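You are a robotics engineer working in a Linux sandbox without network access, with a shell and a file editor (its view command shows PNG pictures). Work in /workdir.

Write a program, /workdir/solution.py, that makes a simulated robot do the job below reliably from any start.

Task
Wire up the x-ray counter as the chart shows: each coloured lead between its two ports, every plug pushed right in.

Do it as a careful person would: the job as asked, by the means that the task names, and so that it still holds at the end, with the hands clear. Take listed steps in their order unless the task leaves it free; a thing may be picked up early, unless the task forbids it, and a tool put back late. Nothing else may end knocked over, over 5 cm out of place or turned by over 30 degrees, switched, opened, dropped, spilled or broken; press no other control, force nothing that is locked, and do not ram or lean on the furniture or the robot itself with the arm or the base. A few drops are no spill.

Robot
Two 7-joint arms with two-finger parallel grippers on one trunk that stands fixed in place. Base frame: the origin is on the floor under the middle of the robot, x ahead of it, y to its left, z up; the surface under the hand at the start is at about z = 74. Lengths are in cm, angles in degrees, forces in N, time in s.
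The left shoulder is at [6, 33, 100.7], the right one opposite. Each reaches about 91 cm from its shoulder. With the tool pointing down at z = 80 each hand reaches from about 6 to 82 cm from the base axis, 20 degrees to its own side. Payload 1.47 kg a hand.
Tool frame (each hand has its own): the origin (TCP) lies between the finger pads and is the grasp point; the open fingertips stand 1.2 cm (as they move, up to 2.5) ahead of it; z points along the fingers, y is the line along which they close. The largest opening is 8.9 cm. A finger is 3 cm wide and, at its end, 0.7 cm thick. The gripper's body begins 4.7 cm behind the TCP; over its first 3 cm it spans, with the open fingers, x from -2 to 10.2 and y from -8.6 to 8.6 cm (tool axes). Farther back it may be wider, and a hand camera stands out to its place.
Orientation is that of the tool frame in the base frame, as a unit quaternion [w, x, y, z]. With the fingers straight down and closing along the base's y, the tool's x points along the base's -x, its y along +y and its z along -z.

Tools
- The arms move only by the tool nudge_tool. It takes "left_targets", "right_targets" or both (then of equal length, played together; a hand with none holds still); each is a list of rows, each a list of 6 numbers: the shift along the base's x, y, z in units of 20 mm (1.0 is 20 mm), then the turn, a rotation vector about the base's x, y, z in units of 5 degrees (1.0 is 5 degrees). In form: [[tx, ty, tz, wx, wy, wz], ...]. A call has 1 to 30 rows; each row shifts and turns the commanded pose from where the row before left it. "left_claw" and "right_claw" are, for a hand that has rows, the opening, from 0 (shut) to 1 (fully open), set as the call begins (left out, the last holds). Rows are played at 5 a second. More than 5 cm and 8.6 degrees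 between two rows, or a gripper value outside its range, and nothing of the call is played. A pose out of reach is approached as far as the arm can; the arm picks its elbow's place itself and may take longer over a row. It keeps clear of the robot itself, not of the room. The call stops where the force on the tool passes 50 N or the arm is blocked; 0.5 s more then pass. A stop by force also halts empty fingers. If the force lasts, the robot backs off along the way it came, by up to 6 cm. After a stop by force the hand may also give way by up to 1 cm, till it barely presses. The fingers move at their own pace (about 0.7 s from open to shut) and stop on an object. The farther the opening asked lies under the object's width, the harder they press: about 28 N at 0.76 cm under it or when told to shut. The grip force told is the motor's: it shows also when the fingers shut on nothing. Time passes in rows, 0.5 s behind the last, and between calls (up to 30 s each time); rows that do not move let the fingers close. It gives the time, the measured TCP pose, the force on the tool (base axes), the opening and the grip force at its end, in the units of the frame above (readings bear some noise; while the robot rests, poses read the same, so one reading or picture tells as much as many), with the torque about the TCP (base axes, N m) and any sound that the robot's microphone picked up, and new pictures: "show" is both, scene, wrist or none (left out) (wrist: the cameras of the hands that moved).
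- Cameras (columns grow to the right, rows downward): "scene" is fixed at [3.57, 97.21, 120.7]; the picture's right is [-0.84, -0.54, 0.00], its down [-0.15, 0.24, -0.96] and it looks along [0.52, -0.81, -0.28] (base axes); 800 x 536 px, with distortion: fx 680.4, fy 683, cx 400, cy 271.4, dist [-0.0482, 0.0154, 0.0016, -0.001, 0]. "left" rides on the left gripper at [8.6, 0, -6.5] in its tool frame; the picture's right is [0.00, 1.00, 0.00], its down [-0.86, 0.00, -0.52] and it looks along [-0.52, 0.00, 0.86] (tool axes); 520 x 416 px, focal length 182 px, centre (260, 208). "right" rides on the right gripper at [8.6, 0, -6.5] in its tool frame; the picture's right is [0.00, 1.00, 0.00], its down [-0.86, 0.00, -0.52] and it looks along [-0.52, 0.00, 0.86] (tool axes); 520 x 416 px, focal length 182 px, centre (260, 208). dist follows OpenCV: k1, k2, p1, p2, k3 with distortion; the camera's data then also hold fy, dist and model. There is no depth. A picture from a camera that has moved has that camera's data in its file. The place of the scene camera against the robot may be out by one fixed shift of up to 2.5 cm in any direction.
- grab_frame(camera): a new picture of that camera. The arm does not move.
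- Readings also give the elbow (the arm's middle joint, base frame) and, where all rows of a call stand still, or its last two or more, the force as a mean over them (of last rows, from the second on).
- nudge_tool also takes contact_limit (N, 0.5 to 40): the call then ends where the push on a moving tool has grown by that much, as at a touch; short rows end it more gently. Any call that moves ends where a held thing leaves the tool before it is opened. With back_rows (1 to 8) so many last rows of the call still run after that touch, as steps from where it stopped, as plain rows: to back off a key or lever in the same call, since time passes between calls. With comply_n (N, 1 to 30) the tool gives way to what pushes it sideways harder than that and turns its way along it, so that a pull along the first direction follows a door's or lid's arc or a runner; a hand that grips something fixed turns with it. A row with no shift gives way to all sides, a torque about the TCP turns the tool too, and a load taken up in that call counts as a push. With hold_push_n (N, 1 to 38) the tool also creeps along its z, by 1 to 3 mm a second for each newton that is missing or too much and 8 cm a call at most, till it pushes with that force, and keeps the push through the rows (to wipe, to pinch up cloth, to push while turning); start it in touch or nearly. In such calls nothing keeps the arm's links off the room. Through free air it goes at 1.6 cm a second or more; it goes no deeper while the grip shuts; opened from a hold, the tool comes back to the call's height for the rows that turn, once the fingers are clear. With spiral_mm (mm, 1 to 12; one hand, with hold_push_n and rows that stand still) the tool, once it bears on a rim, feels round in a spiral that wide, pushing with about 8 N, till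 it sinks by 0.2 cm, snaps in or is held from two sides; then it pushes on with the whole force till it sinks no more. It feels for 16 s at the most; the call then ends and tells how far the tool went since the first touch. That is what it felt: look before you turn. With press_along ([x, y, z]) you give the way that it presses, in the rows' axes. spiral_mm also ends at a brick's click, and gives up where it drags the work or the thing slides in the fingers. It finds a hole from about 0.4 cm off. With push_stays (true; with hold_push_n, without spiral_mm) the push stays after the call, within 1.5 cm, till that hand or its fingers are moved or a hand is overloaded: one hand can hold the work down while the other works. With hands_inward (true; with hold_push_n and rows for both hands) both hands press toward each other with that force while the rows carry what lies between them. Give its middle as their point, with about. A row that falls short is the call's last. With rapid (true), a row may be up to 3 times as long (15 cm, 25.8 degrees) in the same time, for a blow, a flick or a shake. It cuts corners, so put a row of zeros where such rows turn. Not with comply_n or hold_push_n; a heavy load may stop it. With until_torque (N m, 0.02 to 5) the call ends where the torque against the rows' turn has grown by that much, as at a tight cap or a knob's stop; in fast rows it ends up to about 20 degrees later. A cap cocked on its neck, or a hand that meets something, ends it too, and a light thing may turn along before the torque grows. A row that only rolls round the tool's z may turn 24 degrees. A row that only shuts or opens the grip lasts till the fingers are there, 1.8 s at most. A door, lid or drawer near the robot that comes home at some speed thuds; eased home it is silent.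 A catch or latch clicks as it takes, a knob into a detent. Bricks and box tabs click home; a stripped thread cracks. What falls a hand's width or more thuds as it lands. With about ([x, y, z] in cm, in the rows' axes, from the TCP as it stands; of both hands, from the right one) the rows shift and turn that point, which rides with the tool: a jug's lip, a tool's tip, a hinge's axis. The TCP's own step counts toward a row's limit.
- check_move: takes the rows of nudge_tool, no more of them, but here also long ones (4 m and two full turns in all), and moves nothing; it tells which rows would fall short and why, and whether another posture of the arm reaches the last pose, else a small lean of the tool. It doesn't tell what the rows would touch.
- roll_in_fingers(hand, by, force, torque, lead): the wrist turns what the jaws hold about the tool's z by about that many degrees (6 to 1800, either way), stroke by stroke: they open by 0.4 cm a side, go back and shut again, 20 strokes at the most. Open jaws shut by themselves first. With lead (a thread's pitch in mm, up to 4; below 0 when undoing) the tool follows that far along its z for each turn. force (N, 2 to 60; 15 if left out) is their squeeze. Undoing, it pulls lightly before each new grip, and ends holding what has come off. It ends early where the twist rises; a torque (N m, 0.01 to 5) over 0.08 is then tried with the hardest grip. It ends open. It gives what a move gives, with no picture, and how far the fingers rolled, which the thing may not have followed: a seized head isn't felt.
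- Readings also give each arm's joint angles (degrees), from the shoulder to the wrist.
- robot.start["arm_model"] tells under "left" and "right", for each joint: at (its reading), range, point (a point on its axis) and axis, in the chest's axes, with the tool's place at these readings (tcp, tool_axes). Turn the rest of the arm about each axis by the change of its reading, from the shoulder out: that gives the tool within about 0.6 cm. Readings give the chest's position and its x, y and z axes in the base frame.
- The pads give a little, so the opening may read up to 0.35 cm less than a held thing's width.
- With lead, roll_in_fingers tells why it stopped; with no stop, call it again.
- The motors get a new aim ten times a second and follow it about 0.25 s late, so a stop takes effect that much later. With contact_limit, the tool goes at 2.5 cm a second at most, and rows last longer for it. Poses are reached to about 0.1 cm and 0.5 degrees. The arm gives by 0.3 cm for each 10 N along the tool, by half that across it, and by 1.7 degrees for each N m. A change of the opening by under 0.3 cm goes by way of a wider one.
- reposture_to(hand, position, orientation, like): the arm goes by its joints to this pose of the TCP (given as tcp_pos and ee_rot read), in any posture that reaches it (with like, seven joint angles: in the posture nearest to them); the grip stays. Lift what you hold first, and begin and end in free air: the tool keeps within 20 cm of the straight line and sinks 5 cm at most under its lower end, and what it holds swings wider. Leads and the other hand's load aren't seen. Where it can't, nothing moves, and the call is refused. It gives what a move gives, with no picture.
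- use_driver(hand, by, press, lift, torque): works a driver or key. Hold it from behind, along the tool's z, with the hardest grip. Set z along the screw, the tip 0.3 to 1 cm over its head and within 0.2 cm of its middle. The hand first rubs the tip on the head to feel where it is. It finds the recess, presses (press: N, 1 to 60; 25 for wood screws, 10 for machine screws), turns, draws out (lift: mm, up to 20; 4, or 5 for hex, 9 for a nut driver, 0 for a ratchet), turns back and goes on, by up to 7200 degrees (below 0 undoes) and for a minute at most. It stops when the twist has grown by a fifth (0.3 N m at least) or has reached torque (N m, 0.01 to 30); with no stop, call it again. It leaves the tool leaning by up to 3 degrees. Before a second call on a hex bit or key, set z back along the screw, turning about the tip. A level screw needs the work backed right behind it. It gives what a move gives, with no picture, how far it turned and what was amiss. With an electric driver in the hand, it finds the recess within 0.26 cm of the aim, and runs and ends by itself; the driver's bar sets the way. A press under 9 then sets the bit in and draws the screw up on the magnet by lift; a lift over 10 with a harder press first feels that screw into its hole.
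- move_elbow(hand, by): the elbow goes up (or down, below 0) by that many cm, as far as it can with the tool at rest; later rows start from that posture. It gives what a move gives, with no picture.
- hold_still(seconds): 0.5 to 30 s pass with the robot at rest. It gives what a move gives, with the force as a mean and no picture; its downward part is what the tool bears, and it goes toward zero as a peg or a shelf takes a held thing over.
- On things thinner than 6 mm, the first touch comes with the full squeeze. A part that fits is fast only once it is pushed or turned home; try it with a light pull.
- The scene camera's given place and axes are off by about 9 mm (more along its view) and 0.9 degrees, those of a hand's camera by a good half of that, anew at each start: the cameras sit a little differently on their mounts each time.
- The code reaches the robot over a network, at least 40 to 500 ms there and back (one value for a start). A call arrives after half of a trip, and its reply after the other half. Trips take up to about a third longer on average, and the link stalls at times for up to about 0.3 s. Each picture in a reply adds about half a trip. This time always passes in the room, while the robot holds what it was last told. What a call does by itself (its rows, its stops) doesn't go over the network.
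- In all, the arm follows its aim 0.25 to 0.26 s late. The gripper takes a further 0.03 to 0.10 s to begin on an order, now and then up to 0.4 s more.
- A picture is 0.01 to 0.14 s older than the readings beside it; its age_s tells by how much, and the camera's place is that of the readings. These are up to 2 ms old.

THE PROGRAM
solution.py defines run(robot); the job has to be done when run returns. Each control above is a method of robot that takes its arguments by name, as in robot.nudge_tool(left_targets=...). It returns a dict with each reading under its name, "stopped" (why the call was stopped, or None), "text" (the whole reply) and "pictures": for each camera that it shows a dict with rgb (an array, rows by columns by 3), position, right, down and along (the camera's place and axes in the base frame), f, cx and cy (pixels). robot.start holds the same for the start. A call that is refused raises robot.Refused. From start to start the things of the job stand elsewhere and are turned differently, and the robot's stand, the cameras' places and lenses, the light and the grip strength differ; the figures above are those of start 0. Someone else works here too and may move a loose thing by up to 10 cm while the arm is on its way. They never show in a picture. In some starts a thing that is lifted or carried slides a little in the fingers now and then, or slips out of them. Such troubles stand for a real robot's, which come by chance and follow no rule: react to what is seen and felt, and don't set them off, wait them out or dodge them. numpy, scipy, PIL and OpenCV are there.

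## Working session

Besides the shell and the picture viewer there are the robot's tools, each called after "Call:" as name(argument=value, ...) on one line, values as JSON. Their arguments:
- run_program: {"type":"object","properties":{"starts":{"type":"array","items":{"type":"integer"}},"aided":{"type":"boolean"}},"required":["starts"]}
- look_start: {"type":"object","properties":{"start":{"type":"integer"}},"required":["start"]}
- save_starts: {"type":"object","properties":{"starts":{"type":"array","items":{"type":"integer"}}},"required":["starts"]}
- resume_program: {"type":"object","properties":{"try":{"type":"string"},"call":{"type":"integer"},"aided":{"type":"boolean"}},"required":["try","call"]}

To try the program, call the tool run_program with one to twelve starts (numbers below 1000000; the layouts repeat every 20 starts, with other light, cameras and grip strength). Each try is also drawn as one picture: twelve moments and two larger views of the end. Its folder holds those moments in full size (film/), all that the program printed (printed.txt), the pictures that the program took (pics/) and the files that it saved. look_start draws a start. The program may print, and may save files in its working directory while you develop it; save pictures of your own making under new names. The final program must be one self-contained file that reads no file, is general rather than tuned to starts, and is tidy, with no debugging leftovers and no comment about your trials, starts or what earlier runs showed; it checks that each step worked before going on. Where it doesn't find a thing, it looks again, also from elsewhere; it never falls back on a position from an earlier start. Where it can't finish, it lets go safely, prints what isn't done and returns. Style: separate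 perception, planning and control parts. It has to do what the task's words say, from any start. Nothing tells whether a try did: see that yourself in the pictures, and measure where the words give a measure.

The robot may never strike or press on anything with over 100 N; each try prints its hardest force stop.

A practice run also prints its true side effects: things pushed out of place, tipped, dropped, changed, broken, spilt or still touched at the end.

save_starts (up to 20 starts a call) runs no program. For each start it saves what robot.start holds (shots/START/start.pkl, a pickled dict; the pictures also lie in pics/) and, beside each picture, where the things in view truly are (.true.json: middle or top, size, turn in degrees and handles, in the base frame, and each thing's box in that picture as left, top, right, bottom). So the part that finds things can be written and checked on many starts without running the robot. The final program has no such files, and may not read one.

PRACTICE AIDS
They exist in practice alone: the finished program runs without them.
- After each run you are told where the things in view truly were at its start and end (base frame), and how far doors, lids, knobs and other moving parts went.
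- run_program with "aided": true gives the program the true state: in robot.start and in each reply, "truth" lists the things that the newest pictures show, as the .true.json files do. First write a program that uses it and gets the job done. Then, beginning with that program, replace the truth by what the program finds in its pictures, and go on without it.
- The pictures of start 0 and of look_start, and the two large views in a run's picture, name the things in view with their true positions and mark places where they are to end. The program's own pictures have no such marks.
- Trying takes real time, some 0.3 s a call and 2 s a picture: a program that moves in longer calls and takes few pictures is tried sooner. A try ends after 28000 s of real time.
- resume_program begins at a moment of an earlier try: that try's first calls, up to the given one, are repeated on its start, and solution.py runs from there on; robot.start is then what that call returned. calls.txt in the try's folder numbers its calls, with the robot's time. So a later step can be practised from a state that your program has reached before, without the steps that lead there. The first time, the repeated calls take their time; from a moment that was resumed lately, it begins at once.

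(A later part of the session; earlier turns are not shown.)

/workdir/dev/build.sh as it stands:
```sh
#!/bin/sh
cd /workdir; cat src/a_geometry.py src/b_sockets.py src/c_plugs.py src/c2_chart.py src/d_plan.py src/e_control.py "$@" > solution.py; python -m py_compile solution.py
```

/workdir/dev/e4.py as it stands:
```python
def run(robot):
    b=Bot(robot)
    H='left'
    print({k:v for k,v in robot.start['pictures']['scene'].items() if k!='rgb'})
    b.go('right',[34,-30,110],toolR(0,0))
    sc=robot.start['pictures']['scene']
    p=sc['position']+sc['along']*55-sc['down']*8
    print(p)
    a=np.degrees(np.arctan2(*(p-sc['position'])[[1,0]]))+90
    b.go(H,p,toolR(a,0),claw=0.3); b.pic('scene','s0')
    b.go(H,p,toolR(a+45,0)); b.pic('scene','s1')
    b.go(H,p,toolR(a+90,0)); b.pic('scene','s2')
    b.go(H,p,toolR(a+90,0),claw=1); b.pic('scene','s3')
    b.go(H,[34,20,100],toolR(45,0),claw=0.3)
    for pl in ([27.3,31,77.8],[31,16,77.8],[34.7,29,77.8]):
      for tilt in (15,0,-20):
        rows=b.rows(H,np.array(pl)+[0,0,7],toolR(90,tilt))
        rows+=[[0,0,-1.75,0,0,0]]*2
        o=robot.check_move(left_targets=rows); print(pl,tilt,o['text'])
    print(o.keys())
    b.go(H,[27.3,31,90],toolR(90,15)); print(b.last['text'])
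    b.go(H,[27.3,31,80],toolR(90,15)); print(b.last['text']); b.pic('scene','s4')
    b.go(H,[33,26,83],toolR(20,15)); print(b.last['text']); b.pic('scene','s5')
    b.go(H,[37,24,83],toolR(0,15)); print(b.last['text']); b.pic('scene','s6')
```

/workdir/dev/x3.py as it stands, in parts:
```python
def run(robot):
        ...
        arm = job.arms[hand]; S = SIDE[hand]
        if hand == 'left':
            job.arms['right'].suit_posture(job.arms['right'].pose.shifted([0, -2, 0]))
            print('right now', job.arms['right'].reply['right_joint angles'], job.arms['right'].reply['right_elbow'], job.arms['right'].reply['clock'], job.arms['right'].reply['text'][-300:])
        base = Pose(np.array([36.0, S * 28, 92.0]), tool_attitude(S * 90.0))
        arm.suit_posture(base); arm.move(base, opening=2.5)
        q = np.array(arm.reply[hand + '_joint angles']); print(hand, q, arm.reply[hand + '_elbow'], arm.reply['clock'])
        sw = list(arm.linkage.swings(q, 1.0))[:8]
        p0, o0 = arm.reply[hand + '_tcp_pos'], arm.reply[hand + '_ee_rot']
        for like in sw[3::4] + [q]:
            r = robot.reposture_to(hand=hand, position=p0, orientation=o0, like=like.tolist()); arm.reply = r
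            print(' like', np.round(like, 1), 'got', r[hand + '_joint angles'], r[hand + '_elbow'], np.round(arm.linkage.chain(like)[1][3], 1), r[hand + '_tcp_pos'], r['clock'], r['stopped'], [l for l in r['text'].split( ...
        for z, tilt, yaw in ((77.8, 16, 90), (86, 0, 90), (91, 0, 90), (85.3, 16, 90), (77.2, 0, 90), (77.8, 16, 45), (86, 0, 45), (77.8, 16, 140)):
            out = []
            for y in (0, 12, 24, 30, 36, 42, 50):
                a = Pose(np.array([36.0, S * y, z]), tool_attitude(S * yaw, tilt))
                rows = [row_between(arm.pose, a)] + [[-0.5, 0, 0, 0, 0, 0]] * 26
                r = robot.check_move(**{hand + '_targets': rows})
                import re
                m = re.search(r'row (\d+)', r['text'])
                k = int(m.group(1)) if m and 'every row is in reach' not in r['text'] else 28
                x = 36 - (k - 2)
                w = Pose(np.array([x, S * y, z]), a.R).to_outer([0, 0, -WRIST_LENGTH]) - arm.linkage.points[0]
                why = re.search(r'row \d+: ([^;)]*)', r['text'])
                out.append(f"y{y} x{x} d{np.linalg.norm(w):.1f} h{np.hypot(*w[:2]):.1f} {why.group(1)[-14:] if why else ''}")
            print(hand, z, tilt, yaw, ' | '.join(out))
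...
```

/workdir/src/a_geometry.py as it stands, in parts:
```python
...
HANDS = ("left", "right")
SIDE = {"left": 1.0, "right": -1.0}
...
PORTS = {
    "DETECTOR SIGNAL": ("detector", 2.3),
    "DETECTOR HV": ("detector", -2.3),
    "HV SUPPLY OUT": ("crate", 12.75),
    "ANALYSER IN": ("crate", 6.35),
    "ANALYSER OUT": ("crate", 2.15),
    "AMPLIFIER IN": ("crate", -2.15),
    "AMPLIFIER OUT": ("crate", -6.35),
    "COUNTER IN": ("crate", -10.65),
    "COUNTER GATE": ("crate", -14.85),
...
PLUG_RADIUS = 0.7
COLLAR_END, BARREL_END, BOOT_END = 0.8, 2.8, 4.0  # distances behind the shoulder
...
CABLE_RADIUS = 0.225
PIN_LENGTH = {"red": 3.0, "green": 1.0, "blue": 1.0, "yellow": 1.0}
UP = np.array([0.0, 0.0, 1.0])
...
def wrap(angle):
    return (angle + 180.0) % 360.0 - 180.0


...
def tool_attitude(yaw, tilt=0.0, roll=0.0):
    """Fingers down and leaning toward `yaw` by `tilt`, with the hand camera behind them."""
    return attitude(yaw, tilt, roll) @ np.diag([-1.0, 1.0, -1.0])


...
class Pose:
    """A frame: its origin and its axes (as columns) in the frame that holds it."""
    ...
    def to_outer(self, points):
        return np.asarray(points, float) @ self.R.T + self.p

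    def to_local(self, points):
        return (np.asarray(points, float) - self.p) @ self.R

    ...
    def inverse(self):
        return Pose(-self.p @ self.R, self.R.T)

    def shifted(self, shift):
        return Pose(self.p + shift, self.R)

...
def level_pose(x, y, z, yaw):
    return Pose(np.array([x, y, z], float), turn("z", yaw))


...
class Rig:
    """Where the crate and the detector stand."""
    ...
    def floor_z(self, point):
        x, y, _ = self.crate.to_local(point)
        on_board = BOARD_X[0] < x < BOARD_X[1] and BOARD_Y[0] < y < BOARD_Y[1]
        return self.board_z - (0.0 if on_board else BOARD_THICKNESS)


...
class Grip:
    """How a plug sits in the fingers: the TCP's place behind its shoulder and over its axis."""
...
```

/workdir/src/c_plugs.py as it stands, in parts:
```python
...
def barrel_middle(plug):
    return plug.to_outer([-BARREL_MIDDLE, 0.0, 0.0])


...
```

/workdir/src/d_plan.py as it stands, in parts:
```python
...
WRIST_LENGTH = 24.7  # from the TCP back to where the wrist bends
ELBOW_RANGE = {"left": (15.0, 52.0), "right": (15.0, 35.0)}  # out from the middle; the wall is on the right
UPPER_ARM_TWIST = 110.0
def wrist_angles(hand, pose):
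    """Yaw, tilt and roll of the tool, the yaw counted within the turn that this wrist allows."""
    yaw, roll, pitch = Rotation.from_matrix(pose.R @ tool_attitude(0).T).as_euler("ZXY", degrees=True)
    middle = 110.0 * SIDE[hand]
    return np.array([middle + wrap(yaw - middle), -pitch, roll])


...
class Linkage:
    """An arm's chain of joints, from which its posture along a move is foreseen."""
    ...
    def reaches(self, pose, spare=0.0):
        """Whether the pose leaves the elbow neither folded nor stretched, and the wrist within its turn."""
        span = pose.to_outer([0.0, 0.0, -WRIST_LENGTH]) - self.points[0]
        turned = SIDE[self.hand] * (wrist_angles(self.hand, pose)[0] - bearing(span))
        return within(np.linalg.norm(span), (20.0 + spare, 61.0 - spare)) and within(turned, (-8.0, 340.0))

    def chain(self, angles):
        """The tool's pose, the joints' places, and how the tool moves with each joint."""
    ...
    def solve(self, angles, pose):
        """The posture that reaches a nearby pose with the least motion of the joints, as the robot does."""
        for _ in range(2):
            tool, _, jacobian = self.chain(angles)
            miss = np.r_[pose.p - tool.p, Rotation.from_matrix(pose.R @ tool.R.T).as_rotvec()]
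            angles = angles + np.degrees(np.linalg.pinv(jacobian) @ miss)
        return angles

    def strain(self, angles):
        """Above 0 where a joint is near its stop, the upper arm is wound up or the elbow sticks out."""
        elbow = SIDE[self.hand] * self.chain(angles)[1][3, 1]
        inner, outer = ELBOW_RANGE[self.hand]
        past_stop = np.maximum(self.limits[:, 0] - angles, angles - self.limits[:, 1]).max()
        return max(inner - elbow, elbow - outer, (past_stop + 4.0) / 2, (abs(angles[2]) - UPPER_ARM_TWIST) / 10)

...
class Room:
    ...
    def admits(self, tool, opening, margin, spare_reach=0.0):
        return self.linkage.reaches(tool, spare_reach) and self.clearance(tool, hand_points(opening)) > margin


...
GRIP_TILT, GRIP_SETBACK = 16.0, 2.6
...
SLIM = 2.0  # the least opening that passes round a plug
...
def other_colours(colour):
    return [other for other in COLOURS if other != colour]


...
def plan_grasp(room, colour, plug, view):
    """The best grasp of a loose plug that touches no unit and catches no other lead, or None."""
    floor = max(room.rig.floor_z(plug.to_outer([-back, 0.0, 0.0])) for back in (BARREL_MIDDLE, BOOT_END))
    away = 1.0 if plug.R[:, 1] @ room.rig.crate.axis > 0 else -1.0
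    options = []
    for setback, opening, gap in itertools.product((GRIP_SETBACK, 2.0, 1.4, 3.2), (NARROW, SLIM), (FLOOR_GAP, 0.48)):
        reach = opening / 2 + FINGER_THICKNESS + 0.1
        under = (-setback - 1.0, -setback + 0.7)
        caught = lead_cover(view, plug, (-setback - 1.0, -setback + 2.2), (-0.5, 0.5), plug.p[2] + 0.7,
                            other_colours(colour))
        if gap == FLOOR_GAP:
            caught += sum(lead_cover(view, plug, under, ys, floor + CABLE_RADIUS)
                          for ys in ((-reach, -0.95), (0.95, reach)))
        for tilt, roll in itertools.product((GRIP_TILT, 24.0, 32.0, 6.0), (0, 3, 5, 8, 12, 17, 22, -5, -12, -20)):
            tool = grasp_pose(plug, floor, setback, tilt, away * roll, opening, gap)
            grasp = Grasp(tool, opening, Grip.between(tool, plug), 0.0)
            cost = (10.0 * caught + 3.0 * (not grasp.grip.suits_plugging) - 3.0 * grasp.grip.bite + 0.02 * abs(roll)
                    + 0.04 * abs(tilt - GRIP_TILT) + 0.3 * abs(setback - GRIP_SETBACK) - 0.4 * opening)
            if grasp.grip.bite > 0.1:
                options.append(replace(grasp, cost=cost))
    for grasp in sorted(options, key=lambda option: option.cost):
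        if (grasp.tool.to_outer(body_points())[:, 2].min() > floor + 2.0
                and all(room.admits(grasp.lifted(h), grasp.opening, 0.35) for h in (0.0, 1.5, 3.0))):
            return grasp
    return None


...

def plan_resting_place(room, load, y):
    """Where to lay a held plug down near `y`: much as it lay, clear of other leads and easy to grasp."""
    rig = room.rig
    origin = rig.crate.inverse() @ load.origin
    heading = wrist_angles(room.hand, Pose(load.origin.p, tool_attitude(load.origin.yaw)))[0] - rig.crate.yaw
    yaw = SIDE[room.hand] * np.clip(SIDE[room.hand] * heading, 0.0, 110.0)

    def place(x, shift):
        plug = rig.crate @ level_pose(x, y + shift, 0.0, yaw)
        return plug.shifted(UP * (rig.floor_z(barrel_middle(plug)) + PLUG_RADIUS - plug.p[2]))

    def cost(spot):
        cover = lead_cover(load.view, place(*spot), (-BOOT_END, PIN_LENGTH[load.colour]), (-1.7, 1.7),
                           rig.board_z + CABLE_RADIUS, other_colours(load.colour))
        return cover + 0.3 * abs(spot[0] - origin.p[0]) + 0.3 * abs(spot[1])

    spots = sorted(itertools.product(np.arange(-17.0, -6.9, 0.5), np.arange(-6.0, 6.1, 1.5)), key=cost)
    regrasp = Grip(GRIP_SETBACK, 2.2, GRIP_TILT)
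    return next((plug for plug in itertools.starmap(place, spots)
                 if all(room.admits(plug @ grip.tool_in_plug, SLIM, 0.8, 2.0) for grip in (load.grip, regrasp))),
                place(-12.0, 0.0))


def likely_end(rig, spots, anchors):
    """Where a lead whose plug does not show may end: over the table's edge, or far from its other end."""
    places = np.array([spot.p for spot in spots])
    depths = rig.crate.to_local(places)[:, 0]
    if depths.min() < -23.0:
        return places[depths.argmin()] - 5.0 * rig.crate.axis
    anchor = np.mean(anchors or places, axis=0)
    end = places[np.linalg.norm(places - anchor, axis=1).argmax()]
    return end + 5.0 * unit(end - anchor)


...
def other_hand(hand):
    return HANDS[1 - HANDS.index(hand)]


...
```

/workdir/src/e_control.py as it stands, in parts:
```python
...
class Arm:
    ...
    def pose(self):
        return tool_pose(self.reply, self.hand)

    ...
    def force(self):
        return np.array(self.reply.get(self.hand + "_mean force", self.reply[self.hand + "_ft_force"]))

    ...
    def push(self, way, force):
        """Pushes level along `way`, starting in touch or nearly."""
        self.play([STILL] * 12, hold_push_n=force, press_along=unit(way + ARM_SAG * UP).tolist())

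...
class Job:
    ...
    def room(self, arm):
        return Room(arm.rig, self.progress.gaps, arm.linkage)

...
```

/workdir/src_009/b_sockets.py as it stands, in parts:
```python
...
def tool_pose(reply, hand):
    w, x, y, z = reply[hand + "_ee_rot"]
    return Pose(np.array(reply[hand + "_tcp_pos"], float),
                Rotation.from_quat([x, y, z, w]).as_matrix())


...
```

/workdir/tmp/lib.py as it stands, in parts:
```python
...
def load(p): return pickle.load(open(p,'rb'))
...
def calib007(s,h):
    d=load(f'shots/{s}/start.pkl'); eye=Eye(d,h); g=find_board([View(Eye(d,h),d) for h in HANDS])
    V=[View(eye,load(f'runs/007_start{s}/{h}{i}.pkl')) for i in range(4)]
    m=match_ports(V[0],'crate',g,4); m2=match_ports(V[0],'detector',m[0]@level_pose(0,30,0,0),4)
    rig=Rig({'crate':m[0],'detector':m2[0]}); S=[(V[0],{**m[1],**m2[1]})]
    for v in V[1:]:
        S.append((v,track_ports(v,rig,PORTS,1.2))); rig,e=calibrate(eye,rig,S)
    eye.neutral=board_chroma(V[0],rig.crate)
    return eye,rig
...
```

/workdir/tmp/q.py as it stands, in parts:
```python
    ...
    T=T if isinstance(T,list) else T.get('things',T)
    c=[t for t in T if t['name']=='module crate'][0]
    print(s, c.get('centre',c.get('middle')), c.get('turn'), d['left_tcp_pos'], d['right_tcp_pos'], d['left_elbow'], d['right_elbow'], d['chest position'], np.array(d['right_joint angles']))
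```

```bash
cd /workdir && cat runs/010_start3/printed.txt | cut -c1-330 | head -24; grep -m3 -E "^ *(14[0-7]) " runs/009_start*/log.txt | head -0; python - <<'E'
exec(open('/workdir/tmp/lib.py').read())
for p in sorted(glob.glob('runs/009_start*/v*.pkl')):
    d=load(p)
    if 'out of reach' in d['text']:
        h=list(d['pictures'])[0]; P=tool_pose(d,h); w=P.to_outer([0,0,-24.7])-[6,SIDE[h]*33,100.7]
        print(p[5:],h,P.p,np.round(wrist_angles(h,P)),'d',round(np.linalg.norm(w),1),d[h+'_joint angles'],[l[60:130] for l in d['text'].split('\n') if 'reach' in l])
E
```

```text
right now [6.2, -24.4, 20.1, 118.8, 8.2, 84.3, -156.2] [-1.65, -32.2, 129.35] 3.8 [-0.1, 0.7, 0.7]
right_moment: [0.02, 0.02, 0.01]
right_gripper_width: 8.88
right_gripper_force: 0.1
right_joint angles: [6.2, -24.4, 20.1, 118.8, 8.2, 84.3, -156.2]
right_elbow: [-1.65, -32.2, 129.35]
chest position: [0.0, -0.0, 100.7]
chest axes: [[1.0, 0.0, 0.0], [0.0, 1.0, 0.0], [0.0, 0.0, 1.0]]
left [ 42.  -35.1 -31.1 152.2 -19.9  60.5 -63.9] [-2.14, 44.0, 127.34] 7.8
 like [ 60.3 -44.1 -46.6 150.9 -33.3  66.8 -52.2] got [58.1, -42.7, -44.8, 151.1, -31.5, 65.9, -53.7] [0.33, 49.32, 124.7] [  0.5  50.4 124.2] [35.94, 28.25, 91.99] 9.0 None []
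 like [ 42.  -35.1 -31.1 152.2 -19.9  60.5 -63.9] got [40.6, -34.6, -29.8, 152.3, -18.9, 60.3, -64.8] [-2.05, 43.55, 127.27] [ -2.   43.8 127.3] [35.95, 28.27, 91.96] 10.3 None []
left 77.8 16 90 y0 x10 d40.0 h40.0  | y12 x10 d28.1 h28.1  | y24 x10 d16.3 h16.3  | y30 x20 d17.1 h17.1 t the shoulder | y36 x23 d17.4 h17.4 t the shoulder | y42 x25 d19.1 h19.1 e robot's body | y50 x21 d18.2 h18.1 e robot's body
left 86 0 90 y0 x10 d34.7 h33.2  | y12 x10 d23.6 h21.4  | y24 x14 d15.7 h12.0 e robot's body | y30 x19 d16.7 h13.3 e robot's body | y36 x19 d16.7 h13.3 e robot's body | y42 x14 d15.7 h12.0 t the shoulder | y50 x10 d20.1 h17.5 
left 91 0 90 y0 x10 d36.5 h33.2  | y12 x10 d26.1 h21.4  | y24 x15 d19.7 h12.7 e robot's body | y30 x19 d20.1 h13.3 e robot's body | y36 x19 d20.1 h13.3 e robot's body | y42 x15 d19.7 h12.7 e robot's body | y50 x10 d23.0 h17.5 
left 85.3 16 90 y0 x37 d51.1 h50.5  the other arm | y12 x10 d29.3 h28.1  | y24 x10 d18.3 h16.3  | y30 x17 d16.9 h14.7 e robot's body | y36 x19 d15.9 h13.5 e robot's body | y42 x19 d15.6 h13.2 t the shoulder | y50 x16 d16.5 h14.3 t the shoulder
left 77.2 0 90 y0 x10 d33.3 h33.2  | y12 x10 d21.4 h21.4  | y24 x21 d17.5 h17.5 t the shoulder | y30 x23 d17.3 h17.3 t the shoulder | y36 x23 d17.3 h17.3 t the shoulder | y42 x21 d17.5 h17.5 t the shoulder | y50 x11 d17.8 h17.7 e robot's body
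left 77.8 16 45 y0 x10 d37.8 h37.8  | y12 x10 d25.8 h25.8  | y24 x21 d17.2 h17.2 t the shoulder | y30 x28 d18.9 h18.9 e robot's body | y36 x29 d18.3 h18.3 e robot's body | y42 x28 d17.7 h17.7 t the shoulder | y50 x23 d17.3 h17.2 e robot's body
left 86 0 45 y0 x10 d34.7 h33.2  | y12 x10 d23.6 h21.4  | y24 x16 d16.8 h13.5 e robot's body | y30 x18 d15.9 h12.4 e robot's body | y36 x20 d17.5 h14.3 e robot's body | y42 x21 d20.1 h17.5 e robot's body | y50 x10 d20.1 h17.5 
left 77.8 16 140 y0 x10 d38.5 h38.5  | y12 x10 d27.0 h27.0  | y24 x11 d16.9 h16.8 e robot's body | y30 x17 d17.8 h17.8 e robot's body | y36 x17 d16.3 h16.3 t the shoulder | y42 x18 d17.8 h17.8 t the shoulder | y50 x13 d17.6 h17.6 t the shoulder
left hand would fall short: row 25, 26, 27 (row 25: joint 4 at its end (1 is at the shoulder); short by 0.9 cm and 0.0 degrees; another posture of the arm reaches the last pose)
right [-16.8 -32.8  24.8 152.5  15.3  59.  -93.8] [-4.8, -27.43, 127.84] 27.6
 like [  3.3 -30.    5.8 152.9   3.4  57.3 -83.7] got [4.3, -30.1, 4.8, 153.0, 2.7, 57.3, -83.2] [-4.52, -33.18, 128.84] [ -4.2 -33.1 128.7] [35.93, -28.12, 91.84] 29.0 None []
 like [-16.8 -32.8  24.8 152.5  15.3  59.  -93.8] got [-18.5, -33.3, 26.3, 152.5, 16.3, 59.3, -94.7] [-4.78, -26.87, 127.75] [ -4.7 -27.5 127.9] [35.93, -28.1, 91.84] 30.3 None []
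right 77.8 16 90 y0 x10 d40.0 h40.0  | y12 x10 d28.1 h28.1  | y24 x10 d16.3 h16.3  | y30 x21 d17.9 h17.9 t the shoulder | y36 x23 d17.4 h17.4 t the shoulder | y42 x24 d18.2 h18.1 t the shoulder | y50 x22 d19.0 h19.0 e robot's body
009_start1/v147.pkl left [24.31 38.85 86.14] [90.  0.  0.] d 21.7 [-162.9, 69.1, 140.0, 174.6, -39.1, 73.3, -76.7] ["w 2 (row 2: the arm would meet the robot's body; short by 1.0 cm and 0"]
009_start1/v173.pkl left [24.15 38.79 86.14] [90. -0. -0.] d 21.6 [-165.6, 68.3, 142.2, 175.2, -36.8, 72.0, -78.8] ["w 2 (row 2: the arm would meet the robot's body; short by 0.9 cm and 0"]
009_start1/v177.pkl left [24.32 38.79 86.12] [89.  0.  0.] d 21.7 [-163.0, 68.8, 140.0, 174.5, -38.7, 73.1, -77.4] ["w 2 (row 2: the arm would meet the robot's body; short by 1.0 cm and 0"]
009_start1/v181.pkl left [24.38 38.78 86.13] [90.  0. -0.] d 21.6 [-162.1, 69.6, 139.4, 174.6, -39.8, 73.7, -75.9] ["w 2 (row 2: the arm would meet the robot's body; short by 1.0 cm and 0"]
009_start1/v202.pkl left [24.32 38.86 86.14] [90.  0. -0.] d 21.7 [-164.0, 68.5, 140.8, 174.8, -38.2, 72.6, -77.1] ["w 2 (row 2: the arm would meet the robot's body; short by 1.0 cm and 0"]
009_start1/v206.pkl left [24.31 38.82 86.17] [90.  0. -0.] d 21.7 [-162.4, 69.8, 139.3, 174.5, -39.6, 73.8, -76.3] ["w 2 (row 2: the arm would meet the robot's body; short by 1.0 cm and 0"]
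009_start1/v210.pkl left [24.3  38.83 86.15] [90.  0. -0.] d 21.7 [-163.1, 69.3, 140.1, 174.7, -39.0, 73.3, -76.8] ["w 2 (row 2: the arm would meet the robot's body; short by 0.8 cm and 0"]
009_start1/v214.pkl left [24.39 38.71 86.23] [90.  0.  0.] d 21.8 [-162.0, 69.2, 139.7, 174.4, -39.3, 73.7, -76.1] ["w 2 (row 2: the arm would meet the robot's body; short by 1.0 cm and 0"]
009_start1/v223.pkl left [24.15 38.83 86.22] [90.  0. -0.] d 21.5 [-164.3, 69.4, 141.1, 175.0, -38.0, 73.2, -77.4] ["w 2 (row 2: the arm would meet the robot's body; short by 0.8 cm and 0"]
009_start5/v202.pkl left [21.37 44.89 86.07] [90. -0.  0.] d 21.9 [-149.2, 108.6, 119.9, 169.2, -63.8, 113.7, -69.5] ["w 1 (row 1: the arm would meet the robot's body; short by 3.2 cm and 4"]
009_start6/v071.pkl right [ 18.61 -36.2   86.12] [-90.  -0.   0.] d 16.4 [26.2, -107.4, -43.4, 181.1, -43.3, 106.3, -62.7] ["ow 3 (row 3: the arm would meet the robot's body; short by 1.9 cm and "]
009_start7/v257.pkl left [19.46 29.34 88.36] [94. -3.  0.] d 18.3 [-144.3, 91.1, 154.0, 179.5, -23.7, 89.6, -50.3] ["w 14 (row 14: the arm would meet the robot's body; short by 1.7 cm and"]
009_start7/v260.pkl left [20.09 33.24 88.33] [91. -3. -0.] d 18.7 [-158.6, 89.3, 152.3, 178.7, -25.1, 89.4, -68.0] ["w 13 (row 13: the arm would meet the robot's body; short by 0.7 cm and"]
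009_start7/v268.pkl left [19.04 35.19 90.1 ] [91. -0.  0.] d 19.3 [-164.5, 90.3, 158.5, 176.5, -21.3, 93.5, -74.6] ["w 9 (row 9: the arm would meet the robot's body; short by 0.8 cm and 3"]
009_start7/v300.pkl left [18.89 35.17 90.16] [92. -0. -0.] d 19.2 [-160.7, 92.8, 156.3, 176.4, -23.8, 95.8, -70.3] ["w 9 (row 9: the arm would meet the robot's body; short by 0.6 cm and 3"]
009_start7/v364.pkl left [18.88 35.72 89.81] [92. -0. -0.] d 19.1 [-166.6, 91.0, 158.1, 177.1, -21.8, 93.7, -76.2] ["w 9 (row 9: the arm would meet the robot's body; short by 1.0 cm and 4"]
009_start7/v387.pkl left [18.56 36.54 89.02] [93. -0. -0.] d 18.3 [-167.2, 94.5, 154.2, 178.3, -26.0, 95.7, -74.8] ["w 9 (row 9: the arm would meet the robot's body; short by 0.9 cm and 4"]
009_start7/v390.pkl left [20.97 36.75 88.29] [86. -3. -0.] d 20.0 [-162.5, 85.6, 144.8, 176.1, -32.5, 88.3, -78.8] ["w 13 (row 13: the arm would meet the robot's body; short by 1.7 cm and"]
009_start7/v393.pkl left [20.86 36.91 87.98] [86. -2.  0.] d 19.8 [-165.4, 84.0, 146.4, 176.6, -31.1, 86.6, -81.1] ["w 13 (row 13: the arm would meet the robot's body; short by 1.6 cm and"]
009_start7/v401.pkl left [18.72 37.25 88.41] [94.  0.  0.] d 18.3 [-169.8, 92.6, 152.6, 178.8, -27.5, 93.8, -76.0] ["w 10 (row 10: the arm would meet the robot's body; short by 1.5 cm and"]
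009_start8/v173.pkl left [20.63 34.82 87.03] [101.  -1.   0.] d 18.4 [-175.4, 81.9, 162.9, 181.1, -15.7, 80.5, -74.5] ['w 15 (row 15: joint 1, 4 at its end (1 is at the shoulder); short by 2']
009_start8/v176.pkl left [21.85 37.02 87.5 ] [93. -2.  0.] d 20.2 [-166.3, 79.1, 147.0, 176.8, -31.0, 81.6, -75.0] ["w 14 (row 14: the arm would meet the robot's body; short by 1.6 cm and"]
009_start8/v179.pkl left [21.38 37.27 86.89] [96. -1. -0.] d 19.4 [-175.2, 78.0, 153.4, 179.1, -25.1, 78.5, -79.4] ["w 14 (row 14: the arm would meet the robot's body; short by 0.8 cm and"]
009_start8/v182.pkl left [21.92 36.91 87.46] [93. -2. -0.] d 20.1 [-167.4, 78.9, 147.8, 177.1, -30.1, 80.7, -76.6] ["w 14 (row 14: the arm would meet the robot's body; short by 1.7 cm and"]
009_start8/v185.pkl left [22.11 36.88 87.53] [93. -2. -0.] d 20.3 [-165.8, 78.9, 146.5, 176.6, -31.1, 81.1, -74.5] ["w 14 (row 14: the arm would meet the robot's body; short by 1.5 cm and"]
009_start8/v188.pkl left [22.14 37.18 87.47] [93. -2.  0.] d 20.4 [-165.9, 78.5, 145.9, 176.5, -32.0, 81.0, -75.0] ["w 14 (row 14: the arm would meet the robot's body; short by 1.6 cm and"]
009_start8/v191.pkl left [22.18 37.16 87.56] [92. -2. -0.] d 20.4 [-163.9, 79.5, 144.5, 176.2, -33.4, 82.1, -74.3] ["w 14 (row 14: the arm would meet the robot's body; short by 1.6 cm and"]
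009_start8/v194.pkl left [21.8  37.3  87.34] [94. -2.  0.] d 20.1 [-169.5, 78.4, 148.0, 177.2, -29.7, 80.3, -77.4] ["w 14 (row 14: the arm would meet the robot's body; short by 1.5 cm and"]
009_start8/v197.pkl left [21.98 37.2  87.14] [93. -2.  0.] d 20.1 [-169.8, 77.0, 148.6, 177.4, -29.1, 78.9, -78.4] ["w 14 (row 14: the arm would meet the robot's body; short by 1.6 cm and"]
```

```bash
cd /workdir && python - <<'E'
import json,glob
T=json.load(open(glob.glob('shots/9/pics/*scene.true.json')[0])); print(type(T)); print([t for t in (T if isinstance(T,list) else T['things']) if t['name'] in('module crate','point detector')])
E
cat > tmp/fake.py <<'E'
exec(open('/workdir/tmp/lib.py').read())
W={"red": ["DETECTOR HV", "HV SUPPLY OUT"], "green": ["DETECTOR SIGNAL", "AMPLIFIER IN"], "blue": ["ANALYSER IN", "AMPLIFIER OUT"], "yellow": ["ANALYSER OUT", "COUNTER IN"]}
class Refused(Exception): pass
class Fake:
    Refused=Refused
    def __init__(s,n,seed=0,chaos=0.0):
        s.start=load(f'shots/{n}/start.pkl'); s.rng=np.random.default_rng(seed); s.chaos=chaos
        T=json.load(open(glob.glob(f'shots/{n}/pics/*scene.true.json')[0])); T=T if isinstance(T,list) else T['things']
        c=[t for t in T if t['name']=='module crate'][0]; yaw=wrap(c['yaw']+90) if 'yaw' in c else 0
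        crate=level_pose(*c['centre'][:2],74.8,yaw)@level_pose(-7,0,0,0)
        s.rig=Rig({'crate':crate,'detector':crate@level_pose(0,30,0,0)})
        s.plugs={}
        for col,x,a,b in (('blue',-6.05,-16.7,22.7),('red',-9.8,-5.8,37.8),('yellow',-13.45,-13.7,25.8),('green',-17.2,-22.2,40.3)):
            s.plugs[col,0]=crate@level_pose(x,a,.7,-90); s.plugs[col,1]=crate@level_pose(x,b,.7,90)
        s.seated={}; s.held={h:None for h in HANDS}
        s.L={h:Linkage(s.start,h) for h in HANDS}; s.q={h:np.array(s.start[h+'_joint angles']) for h in HANDS}
        s.pose={h:s.L[h].chain(s.q[h])[0] for h in HANDS}; s.w={h:8.87 for h in HANDS}; s.t=0; s.swings=0; s.log=[]; s.ext={h:[] for h in HANDS}; s.near=99
    def reply(s,text='',stopped=None):
        r={'text':text,'stopped':stopped,'clock':s.t,'pictures':{}}
        for h in HANDS:
            x,y,z,w=Rotation.from_matrix(s.pose[h].R).as_quat()
            r.update({h+'_tcp_pos':s.pose[h].p.tolist(),h+'_ee_rot':[w,x,y,z],h+'_gripper_width':s.w[h],h+'_ft_force':[0,0,0],h+'_joint angles':s.q[h].tolist()})
        return r
    def record(s,h):
        _,P,_=s.L[h].chain(s.q[h]); s.ext[h].append(np.r_[s.q[h],SIDE[h]*P[3,1],P[3,2],np.linalg.norm(P[5]-P[0]),s.L[h].strain(s.q[h]),s.t])
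        o=other_hand(h); Q=s.L[o].chain(s.q[o])[1]
        def seg(P,T): return np.vstack([np.linspace(P[3],P[5],6),np.linspace(P[5],T.p,5),T.to_outer([[10,0,-8]])])
        s.near=min(s.near,np.linalg.norm(seg(P,s.pose[h])[:,None]-seg(Q,s.pose[o]),axis=-1).min())
    def reposture_to(s,hand,position,orientation,like):
        s.q[hand]=s.L[hand].solve(np.array(like),s.pose[hand]); s.t+=1.3; s.swings+=1; s.record(hand); s.log.append(f'{s.t:.0f} swing {hand} {np.round(like)}'); return s.reply()
    def nudge_tool(s,show='none',**k):
        h='left' if 'left_targets' in k else 'right'; rows=k[h+'_targets']; text=''
        assert 1<=len(rows)<=30
        if h+'_claw' in k:
            w=k[h+'_claw']*8.87
            if w<1.3 and not s.held[h]:
                for key,p in s.plugs.items():
                    if key not in s.seated and np.linalg.norm(s.pose[h].to_local(p.p)[1])<.6 and np.linalg.norm(s.pose[h].p-p.p)<4.5:
                        s.held[h]=(key,s.pose[h].inverse()@p,p)
            if w>1.6 and s.held[h]:
                key,_,orig=s.held[h]; s.held[h]=None; p=s.plugs[key]; oth=(key[0],1-key[1])
                port=[x for x in PORTS if np.linalg.norm(s.rig.port(x).p-p.p)<1.0]
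                if port:
                    s.seated[key]=port[0]
                    if oth not in s.seated and s.chaos:
                        l=s.rig.crate.inverse()@s.plugs[oth]; r=s.rng.normal(size=3)*s.chaos
                        s.plugs[oth]=s.rig.crate@level_pose(np.clip(l.p[0]+3*r[0],-24,-3),l.p[1]+3*r[1],.7,l.yaw+20*r[2])
                elif oth not in s.seated: s.plugs[oth]=s.plugs[oth].shifted(s.rig.crate.R[:,1]*((p.p-orig.p)@s.rig.crate.R[:,1]))
            s.w[h]=1.4 if s.held[h] else w
        for r in rows:
            assert np.linalg.norm(r[:3])*2<=5 and np.linalg.norm(r[3:])*5<=8.6,r
            s.pose[h]=Pose(s.pose[h].p+2*np.array(r[:3]),Rotation.from_rotvec(5*np.array(r[3:]),degrees=True).as_matrix()@s.pose[h].R)
            if np.abs(r).max()>0: s.q[h]=s.L[h].solve(s.q[h],s.pose[h]); s.record(h)
            s.t+=.2
        s.t+=.9
        if s.held[h]: s.plugs[s.held[h][0]]=s.pose[h]@s.held[h][1]
        if 'hold_push_n' in k: text='heard: snap'
        return s.reply(text)
class View:
    def __init__(s,eye,reply): s.eye=eye; s.tool=tool_pose(reply,eye.hand); s.rgb=None
    def camera(s): return s.tool@s.eye.mount
    def sees(s,p):
        l=s.camera().to_local(p); return l[2]>1 and abs(l[0]/l[2])<1.35 and abs(l[1]/l[2])<1.08
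ColourView=View
F=None
find_board=lambda v:F.rig.crate
find_unit=lambda v,ports,g:(F.rig.units[PORTS[ports[0]][0]],dict.fromkeys(ports))
track_ports=lambda *a,**k:dict.fromkeys(PORTS)
calibrate=lambda eye,rig,s:(rig,0.0)
board_chroma=lambda *a:0
read_chart=lambda rgb:W
find_loose_plugs=lambda v,rig,c,seated:[p.shifted(0) for k,p in F.plugs.items() if k[0]==c and k not in F.seated and v.sees(p.p)]
fit_loose_plug=lambda vs,c,flat,floor:flat
sits_as_gripped=lambda *a:True
port_shift=lambda *a:np.zeros(3)
shows_port=lambda v,s:v.sees(s.p)
plug_gap=lambda v,c,s:0.0 if any(np.linalg.norm(F.rig.port(p).p-s.p)<.5 for p in F.seated.values()) else None
lead_cover=lambda *a,**k:0.0
find_cable=lambda v,rig,c:[level_pose(*p.to_outer([-k,0,0])[:2],75.0,p.yaw) for key,p in F.plugs.items() if key[0]==c and key not in F.seated for k in range(5,14)]
if __name__=='__main__':
    chaos=float(os.environ.get('CHAOS',0))
    for n in map(int,sys.argv[1:]):
        F=Fake(n%20,n,chaos); t=time.time(); print('==',n,F.rig.crate.p,round(F.rig.crate.yaw,1)); run(F)
        print(f'  sim {F.t:.0f} cpu {time.time()-t:.0f} swings {F.swings} near {F.near:.0f}')
        for h in HANDS:
            E=np.array(F.ext[h]); E=E[E[:,-1]>12]; print('  ',h[0],'min',np.round(E.min(0)[:-1]).astype(int),'max',np.round(E.max(0)[:-1]).astype(int),'at',round(E[E[:,-2].argmax(),-1]))
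        if os.environ.get('V'): print('\n'.join(F.log))
E
V=1 python tmp/fake.py 9 2>&1 | tail -60
```

```text
<class 'dict'>
[{'name': 'module crate', 'centre': [60.4, 2.4, 82.8], 'size': [36.0, 15.2, 16.0], 'yaw': -89.0, 'tilt': 0, 'foot_top_z': [74.8, 90.8], 'box': [363, 230, 530, 372]}]
Trying again: there is no room to grasp the red plug.
Trying again: the fingers did not shut on the red cable alone.
Trying again: there is no room to grasp the red plug.
Trying again: the fingers did not shut on the red cable alone.
Trying again: there is no room to grasp the red plug.
Trying again: the fingers did not shut on the red cable alone.
Trying again: there is no room to grasp the red plug.
Trying again: the fingers did not shut on the red cable alone.
Trying again: there is no room to grasp the red plug.
Trying again: the fingers did not shut on the red cable alone.
Trying again: there is no room to grasp the red plug.
Trying again: the fingers did not shut on the red cable alone.
Trying again: there is no room to pinch the blue cable.
Trying again: there is no room to pinch the blue cable.
Trying again: there is no room to grasp the red plug.
Trying again: the fingers did not shut on the red cable alone.
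Not done: the red lead is not right in DETECTOR HV.
Not done: the blue lead is not right in AMPLIFIER OUT.
  sim 1163 cpu 88 swings 39 near 19
   l min [ -78  -41 -117  106  -86   13 -196   21  120   23  -11] max [127  38  91 163  55  83 143  52 130  49  13] at 779
   r min [ -60  -37   -1   55  -61   26 -167   17  115   23   -9] max [ 45  56 102 163  36  95  -7  34 130  62  -1] at 611
16 swing right [  20.   13.   23.  105.  -13.   57. -132.]
51 swing left [  39.   18.  -59.  123.   21.   49. -121.]
180 swing right [  -5.   34.   56.   86.  -20.   81. -129.]
209 swing right [ -6.  28.  55. 112. -36.  69. -25.]
210 swing right [ 12.  21.  33. 113. -25.  64. -32.]
242 swing right [ 11.  21.  34. 113. -26.  64. -32.]
274 swing right [ 10.  21.  35. 113. -26.  64. -32.]
341 swing right [-11. -34.  42. 160.  29.  51. -84.]
416 swing right [ -29.  -25.   39.  134.   17.   67. -160.]
448 swing right [  22.   49.   46.   56.  -25.   91. -123.]
461 swing left [ -10.  -30.   40.  148.   14.   37. -160.]
483 swing left [-38.  -8.  72. 146.  13.  37. 115.]
616 swing right [-28. -22.  82. 138.  30.  49. -58.]
617 swing right [-15.  -9.  71. 140.  13.  44. -45.]
653 swing right [  13.   41.   47.   70.  -21.   86. -125.]
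693 swing left [  78.  -34.  -85.  114.  -29.   81. -140.]
698 swing left [ 67. -28. -98. 131. -37.  52. -96.]
717 swing left [ 61. -10. -78. 146. -17.  37. -92.]
718 swing left [ 42.  -4. -58. 146.  -6.  36. -99.]
735 swing left [  76.   -8.  -93.  116.   -5.   73. -160.]
752 swing left [  31.   -9.  -74.  141.  -13.   43. -122.]
767 swing left [-24. -17.  -1. 157. -26.  36. -93.]
768 swing left [ -4. -18. -22. 156. -35.  39. -87.]
770 swing left [ 17. -22. -42. 155. -45.  44. -80.]
811 swing left [ 93.  -3. -82. 138. -25.  49. -60.]
860 swing left [ 67. -28. -98. 131. -36.  51. -96.]
880 swing left [ 52.  -6. -68. 146. -10.  36. -97.]
899 swing left [ 67. -28. -98. 131. -36.  51. -97.]
919 swing left [ 51.  -6. -67. 146.  -9.  36. -97.]
937 swing right [ -19.  -23.   31.  134.   12.   66. -156.]
964 swing right [-14.  22.  55. 119. -27.  55. -34.]
965 swing right [  5.  15.  34. 120. -17.  52. -42.]
997 swing right [  1.  16.  38. 120. -18.  52. -41.]
1035 swing right [  1.  16.  38. 120. -18.  52. -41.]
1067 swing right [  1.  16.  38. 120. -19.  52. -41.]
1098 swing right [  1.  16.  38. 120. -19.  53. -41.]
1115 swing left [ 68. -29. -99. 131. -38.  51. -95.]
1134 swing left [ 65. -14. -81. 146. -22.  38. -88.]
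1136 swing left [ 48.  -5. -64. 146.  -8.  36. -98.]
```

```bash
cd /workdir && python - <<'E'
p='tmp/fake.py'; s=open(p).read()
s=s.replace("if __name__=='__main__':","""def _tr(name):
    f=getattr(Job,name)
    def g(job,*a):
        def sh(x):
            if isinstance(x,Errand): return f'{x.colour} {x.port} {x.hand} ({x.plug_x:.1f},{x.plug_y:.1f},{x.plug.yaw:.0f})'
            return '' if isinstance(x,Arm) else str(x)
        F.log.append(f'{F.t:.0f} {name} '+' '.join(map(sh,a))); return f(job,*a)
    setattr(Job,name,g)
for _n in ('connect','drag','haul','search','recover','put_down','press_home','look_over'): _tr(_n)
_pg=plan_grasp
def plan_grasp(*a):
    r=_pg(*a); F.log.append('     grasp '+(f'o{r.opening} tilt {r.grip.tilt:.0f} bite {r.grip.bite:.2f} a{np.round(wrist_angles(a[0].hand,r.tool))}' if r else 'none')); return r
if __name__=='__main__':""")
open(p,'w').write(s)
p='src/d_plan.py'; s=open(p).read()
s=s.replace('{"left": (15.0, 52.0), "right": (15.0, 35.0)}','{"left": (7.0, 52.0), "right": (7.0, 35.0)}').replace('(20.0 + spare, 61.0 - spare)','(20.0 + spare, 63.0 - spare)')
s=s.replace("(GRIP_TILT, 24.0, 32.0, 6.0)","(GRIP_TILT, 24.0, 32.0, 6.0, -6.0)")
old=s[s.index('def plan_resting_place'):s.index('def likely_end')]
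new='''def plan_resting_place(room, load, y):
    """Where to lay a held plug down near `y`: much as it lay, clear of other leads and easy to grasp."""
    rig, side = room.rig, SIDE[room.hand]
    origin_x = rig.crate.to_local(load.origin.p)[0]
    heading = side * (wrist_angles(room.hand, Pose(load.origin.p, tool_attitude(load.origin.yaw)))[0] - rig.crate.yaw)

    def place(x, shift, turned):
        plug = rig.crate @ level_pose(x, y + shift, 0.0, side * max(min(heading, 110.0) - turned, 0.0))
        return plug.shifted(UP * (rig.floor_z(barrel_middle(plug)) + PLUG_RADIUS - plug.p[2]))

    def cost(spot):
        x, shift, turned = spot
        cover = lead_cover(load.view, place(*spot), (-BOOT_END, PIN_LENGTH[load.colour]), (-1.7, 1.7),
                           rig.board_z + CABLE_RADIUS, other_colours(load.colour))
        return cover + 0.3 * abs(x - origin_x) + 0.6 * abs(shift) + 0.05 * turned

    spots = itertools.product(np.arange(-17.0, -6.9, 0.5), np.arange(-6.0, 6.1, 1.5), (0.0, 25.0, 50.0))
    regrasp = Grip(GRIP_SETBACK, 2.2, GRIP_TILT)
    return next((plug for plug in itertools.starmap(place, sorted(spots, key=cost))
                 if room.admits(plug @ regrasp.tool_in_plug, SLIM, 0.8, 2.5)
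                 and room.admits(plug @ load.grip.tool_in_plug, SLIM, 0.8)), place(-12.0, 0.0, 0.0))


'''
s=s.replace(old,new)
open(p,'w').write(s)
E
V=1 python tmp/fake.py 9 2>&1 | uniq | tail -90
```

```text
577 recover 
582 look_over  37.53000000117431
585 haul blue [45.9  31.05 75.3 ]
585 look_over  28.900000001174302 -14.0
599 recover 
607 look_over  24.699999962365293
609 connect blue ANALYSER IN left (-7.0,30.7,91)
614 swing left [ 60.  -9. -70. 140. -12.  44. -89.]
     grasp none
617 recover 
622 look_over  37.53000000117431
625 haul blue [45.9  31.05 75.3 ]
625 look_over  28.900000001174302 -14.0
639 recover 
647 look_over  24.699999962365293
649 connect blue ANALYSER IN left (-7.0,30.7,91)
     grasp none
656 recover 
661 look_over  37.53000000117431
664 haul blue [46.02 -4.75 75.3 ]
664 look_over  -6.899999982193219 -14.0
669 recover 
672 look_over  -6.909999982193218
674 connect blue AMPLIFIER OUT right (-7.5,-8.7,-89)
     grasp o2.5 tilt 6 bite 0.43 a[-89.   6.  -0.]
691 put_down  -8.699999982193255
698 look_over  -8.699999982193255
702 swing right [-15.  22.  56. 119. -28.  55. -34.]
703 swing right [  4.  16.  35. 120. -17.  52. -41.]
707 haul blue [46.02 -4.75 75.3 ]
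707 look_over  -6.899999982193211 -14.0
709 recover 
711 look_over  -6.909999982193211
714 connect blue AMPLIFIER OUT right (-7.5,-8.7,-89)
     grasp o2.5 tilt 6 bite 0.43 a[-89.   6.   0.]
730 put_down  -8.699999982193274
738 look_over  -8.699999982193274
741 swing right [  1.  16.  39. 120. -19.  53. -40.]
745 connect blue AMPLIFIER OUT right (-7.5,-8.7,-89)
     grasp o2.5 tilt 6 bite 0.43 a[-89.   6.   0.]
762 put_down  -8.699999982193294
770 look_over  -8.699999982193294
773 swing right [  5.  15.  34. 120. -17.  52. -42.]
777 connect blue ANALYSER IN left (-7.0,30.7,91)
     grasp none
785 recover 
790 look_over  37.53000000117425
793 haul blue [45.9  31.05 75.3 ]
793 look_over  28.900000001174245 -14.0
807 recover 
814 look_over  24.699999962365236
817 haul blue [45.9  31.05 75.3 ]
817 look_over  28.900000001174245 -14.0
831 recover 
838 look_over  24.699999962365236
841 connect blue ANALYSER IN left (-7.0,30.7,91)
     grasp none
847 recover 
849 swing left [  48.   23.  -60.  120.   26.   51. -115.]
854 look_over  37.53000000117425
857 haul blue [45.9  31.05 75.3 ]
857 look_over  28.900000001174245 -14.0
868 swing left [106. -20. -98. 140. -31.  42. -58.]
869 swing left [103. -37. -93. 138. -50.  53. -44.]
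874 recover 
878 swing left [ 93. -19. -84. 139. -26.  46. -60.]
882 look_over  24.699999962365236
885 connect blue AMPLIFIER OUT right (-7.5,-8.7,-89)
     grasp o2.5 tilt 6 bite 0.43 a[-89.   6.   0.]
895 swing right [-16. -15.  49. 147.  16.  44. -71.]
     grasp o2.5 tilt 6 bite 0.43 a[-89.   6.   0.]
905 put_down  -8.69999998219331
912 look_over  -8.69999998219331
916 swing right [  5.  15.  34. 120. -17.  52. -42.]
920 haul blue [46.02 -4.75 75.3 ]
920 look_over  -6.899999982193189 -14.0
921 recover 
924 look_over  -6.909999982193188
926 connect blue ANALYSER IN left (-7.0,30.7,91)
933 swing left [ 73. -20. -81. 139. -28.  48. -78.]
934 swing left [ 59.  -8. -68. 140. -11.  44. -90.]
     grasp none
937 recover 
942 look_over  37.53000000117424
945 haul blue [45.9  31.05 75.3 ]
945 look_over  28.90000000117423 -14.0
959 recover 
964 look_over  22.0
968 look_over  -2.0
969 swing left [ 109.  -11.  -94.  115.   -9.   74. -160.]
```

```bash
cd /workdir && V=1 python tmp/fake.py 9 2>&1 | uniq | grep -v Trying | sed 's/\([0-9]\.[0-9]\)[0-9]*/\1/g' | head -75
```

```text
== 9 [53.4   2.2 74.8 ] 1.0
Letting go: the left arm cannot go that way.
Not done: the blue lead is not right in ANALYSER IN.
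Not done: the blue lead is not right in AMPLIFIER OUT.
  sim 978 cpu 74 swings 28 near 19
   l min [ -78  -46 -110  106  -86   13 -172   18  123   23  -11] max [117  30  62 163  47  84 -31  52 130  49   0] at 521
   r min [ -45  -37   -1   55  -62   26 -162   19  115   23   -9] max [ 45  55  86 163  33  95  -7  34 130  62  -1] at 681
16 swing right [  20.   13.   23.  105.  -13.   57. -132.]
34 search 
34 look_over  20.0 -12.0
37 look_over  -2.0 -12.0
43 drag red DETECTOR HV left (-9.8,37.8,91) 17.0
     grasp o2.5 tilt 16 bite 0.6 a[91. 16.  0.]
51 swing left [  39.   18.  -59.  123.   21.   49. -121.]
     grasp o2.5 tilt 16 bite 0.6 a[91. 16.  0.]
61 put_down  54.8
70 look_over  33.0
76 drag green DETECTOR SIGNAL left (-17.2,40.3,91) 11.0
     grasp o2.5 tilt 16 bite 0.6 a[91. 16.  0.]
92 put_down  51.3
101 look_over  20.0
107 drag blue ANALYSER IN left (-6.1,22.7,91) 8.0
     grasp o2.0 tilt 16 bite 0.4 a[91. 16. -5.]
123 put_down  30.7
132 look_over  10.9
138 connect green AMPLIFIER IN right (-17.2,-11.2,-89)
     grasp o2.5 tilt 16 bite 0.6 a[-89.  16.   0.]
176 look_over  -0.5
179 connect blue AMPLIFIER OUT right (-6.1,-8.7,-89)
180 swing right [  -5.   34.   56.   86.  -20.   81. -129.]
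     grasp o2.0 tilt 16 bite 0.2 a[-89.  16.  12.]
197 put_down  -8.6
205 look_over  -8.6
209 swing right [ -6.  28.  55. 112. -36.  69. -25.]
210 swing right [ 12.  21.  33. 113. -25.  64. -32.]
214 connect blue AMPLIFIER OUT right (-7.5,-8.7,-89)
     grasp o2.5 tilt 16 bite 0.2 a[-89.  16.   5.]
231 put_down  -8.6
239 look_over  -8.6
242 swing right [ 11.  21.  34. 113. -26.  64. -32.]
246 connect blue AMPLIFIER OUT right (-7.5,-8.7,-89)
     grasp o2.5 tilt 16 bite 0.2 a[-89.  16.   5.]
263 put_down  -8.6
271 look_over  -8.6
274 swing right [ 10.  21.  35. 113. -26.  64. -32.]
278 haul blue [46.0 -4.7 75.3 ]
278 look_over  -6.8 -14.0
293 recover 
300 look_over  1.3
303 connect blue AMPLIFIER OUT right (-7.5,-8.7,-89)
     grasp o2.5 tilt 6 bite 0.4 a[-89.   6.  -0.]
319 put_down  -8.6
327 look_over  -8.6
333 connect yellow COUNTER IN right (-13.4,-13.7,-89)
     grasp o2.5 tilt 16 bite 0.6 a[-89.  16.   0.]
341 swing right [-11. -34.  42. 160.  29.  51. -84.]
     grasp o2.5 tilt 16 bite 0.6 a[-89.  16.   0.]
370 look_over  -4.8
372 connect yellow ANALYSER OUT left (-13.4,25.8,91)
     grasp o2.5 tilt 16 bite 0.6 a[91. 16.  0.]
409 look_over  9.5
411 connect red HV SUPPLY OUT right (-9.8,11.2,-89)
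416 swing right [ -29.  -25.   39.  134.   17.   67. -160.]
     grasp o2.5 tilt 6 bite 0.6 a[-89.   6.   0.]
431 put_down  11.2
441 look_over  11.2
446 connect red HV SUPPLY OUT right (-10.0,11.2,-39)
     grasp o2.5 tilt 16 bite 0.4 a[-39.  16.   0.]
481 look_over  6.8
484 connect red DETECTOR HV left (-10.0,54.8,91)
485 swing right [  12.   42.   48.   70.  -22.   86. -125.]
     grasp o2.5 tilt 16 bite 0.4 a[91. 16.  0.]
506 swing left [-58.  -2.  32. 142. -23.  35. -96.]
507 swing left [-35.  -2.  10. 142. -25.  36. -95.]
509 swing left [-12.  -2. -13. 142. -26.  36. -94.]
```

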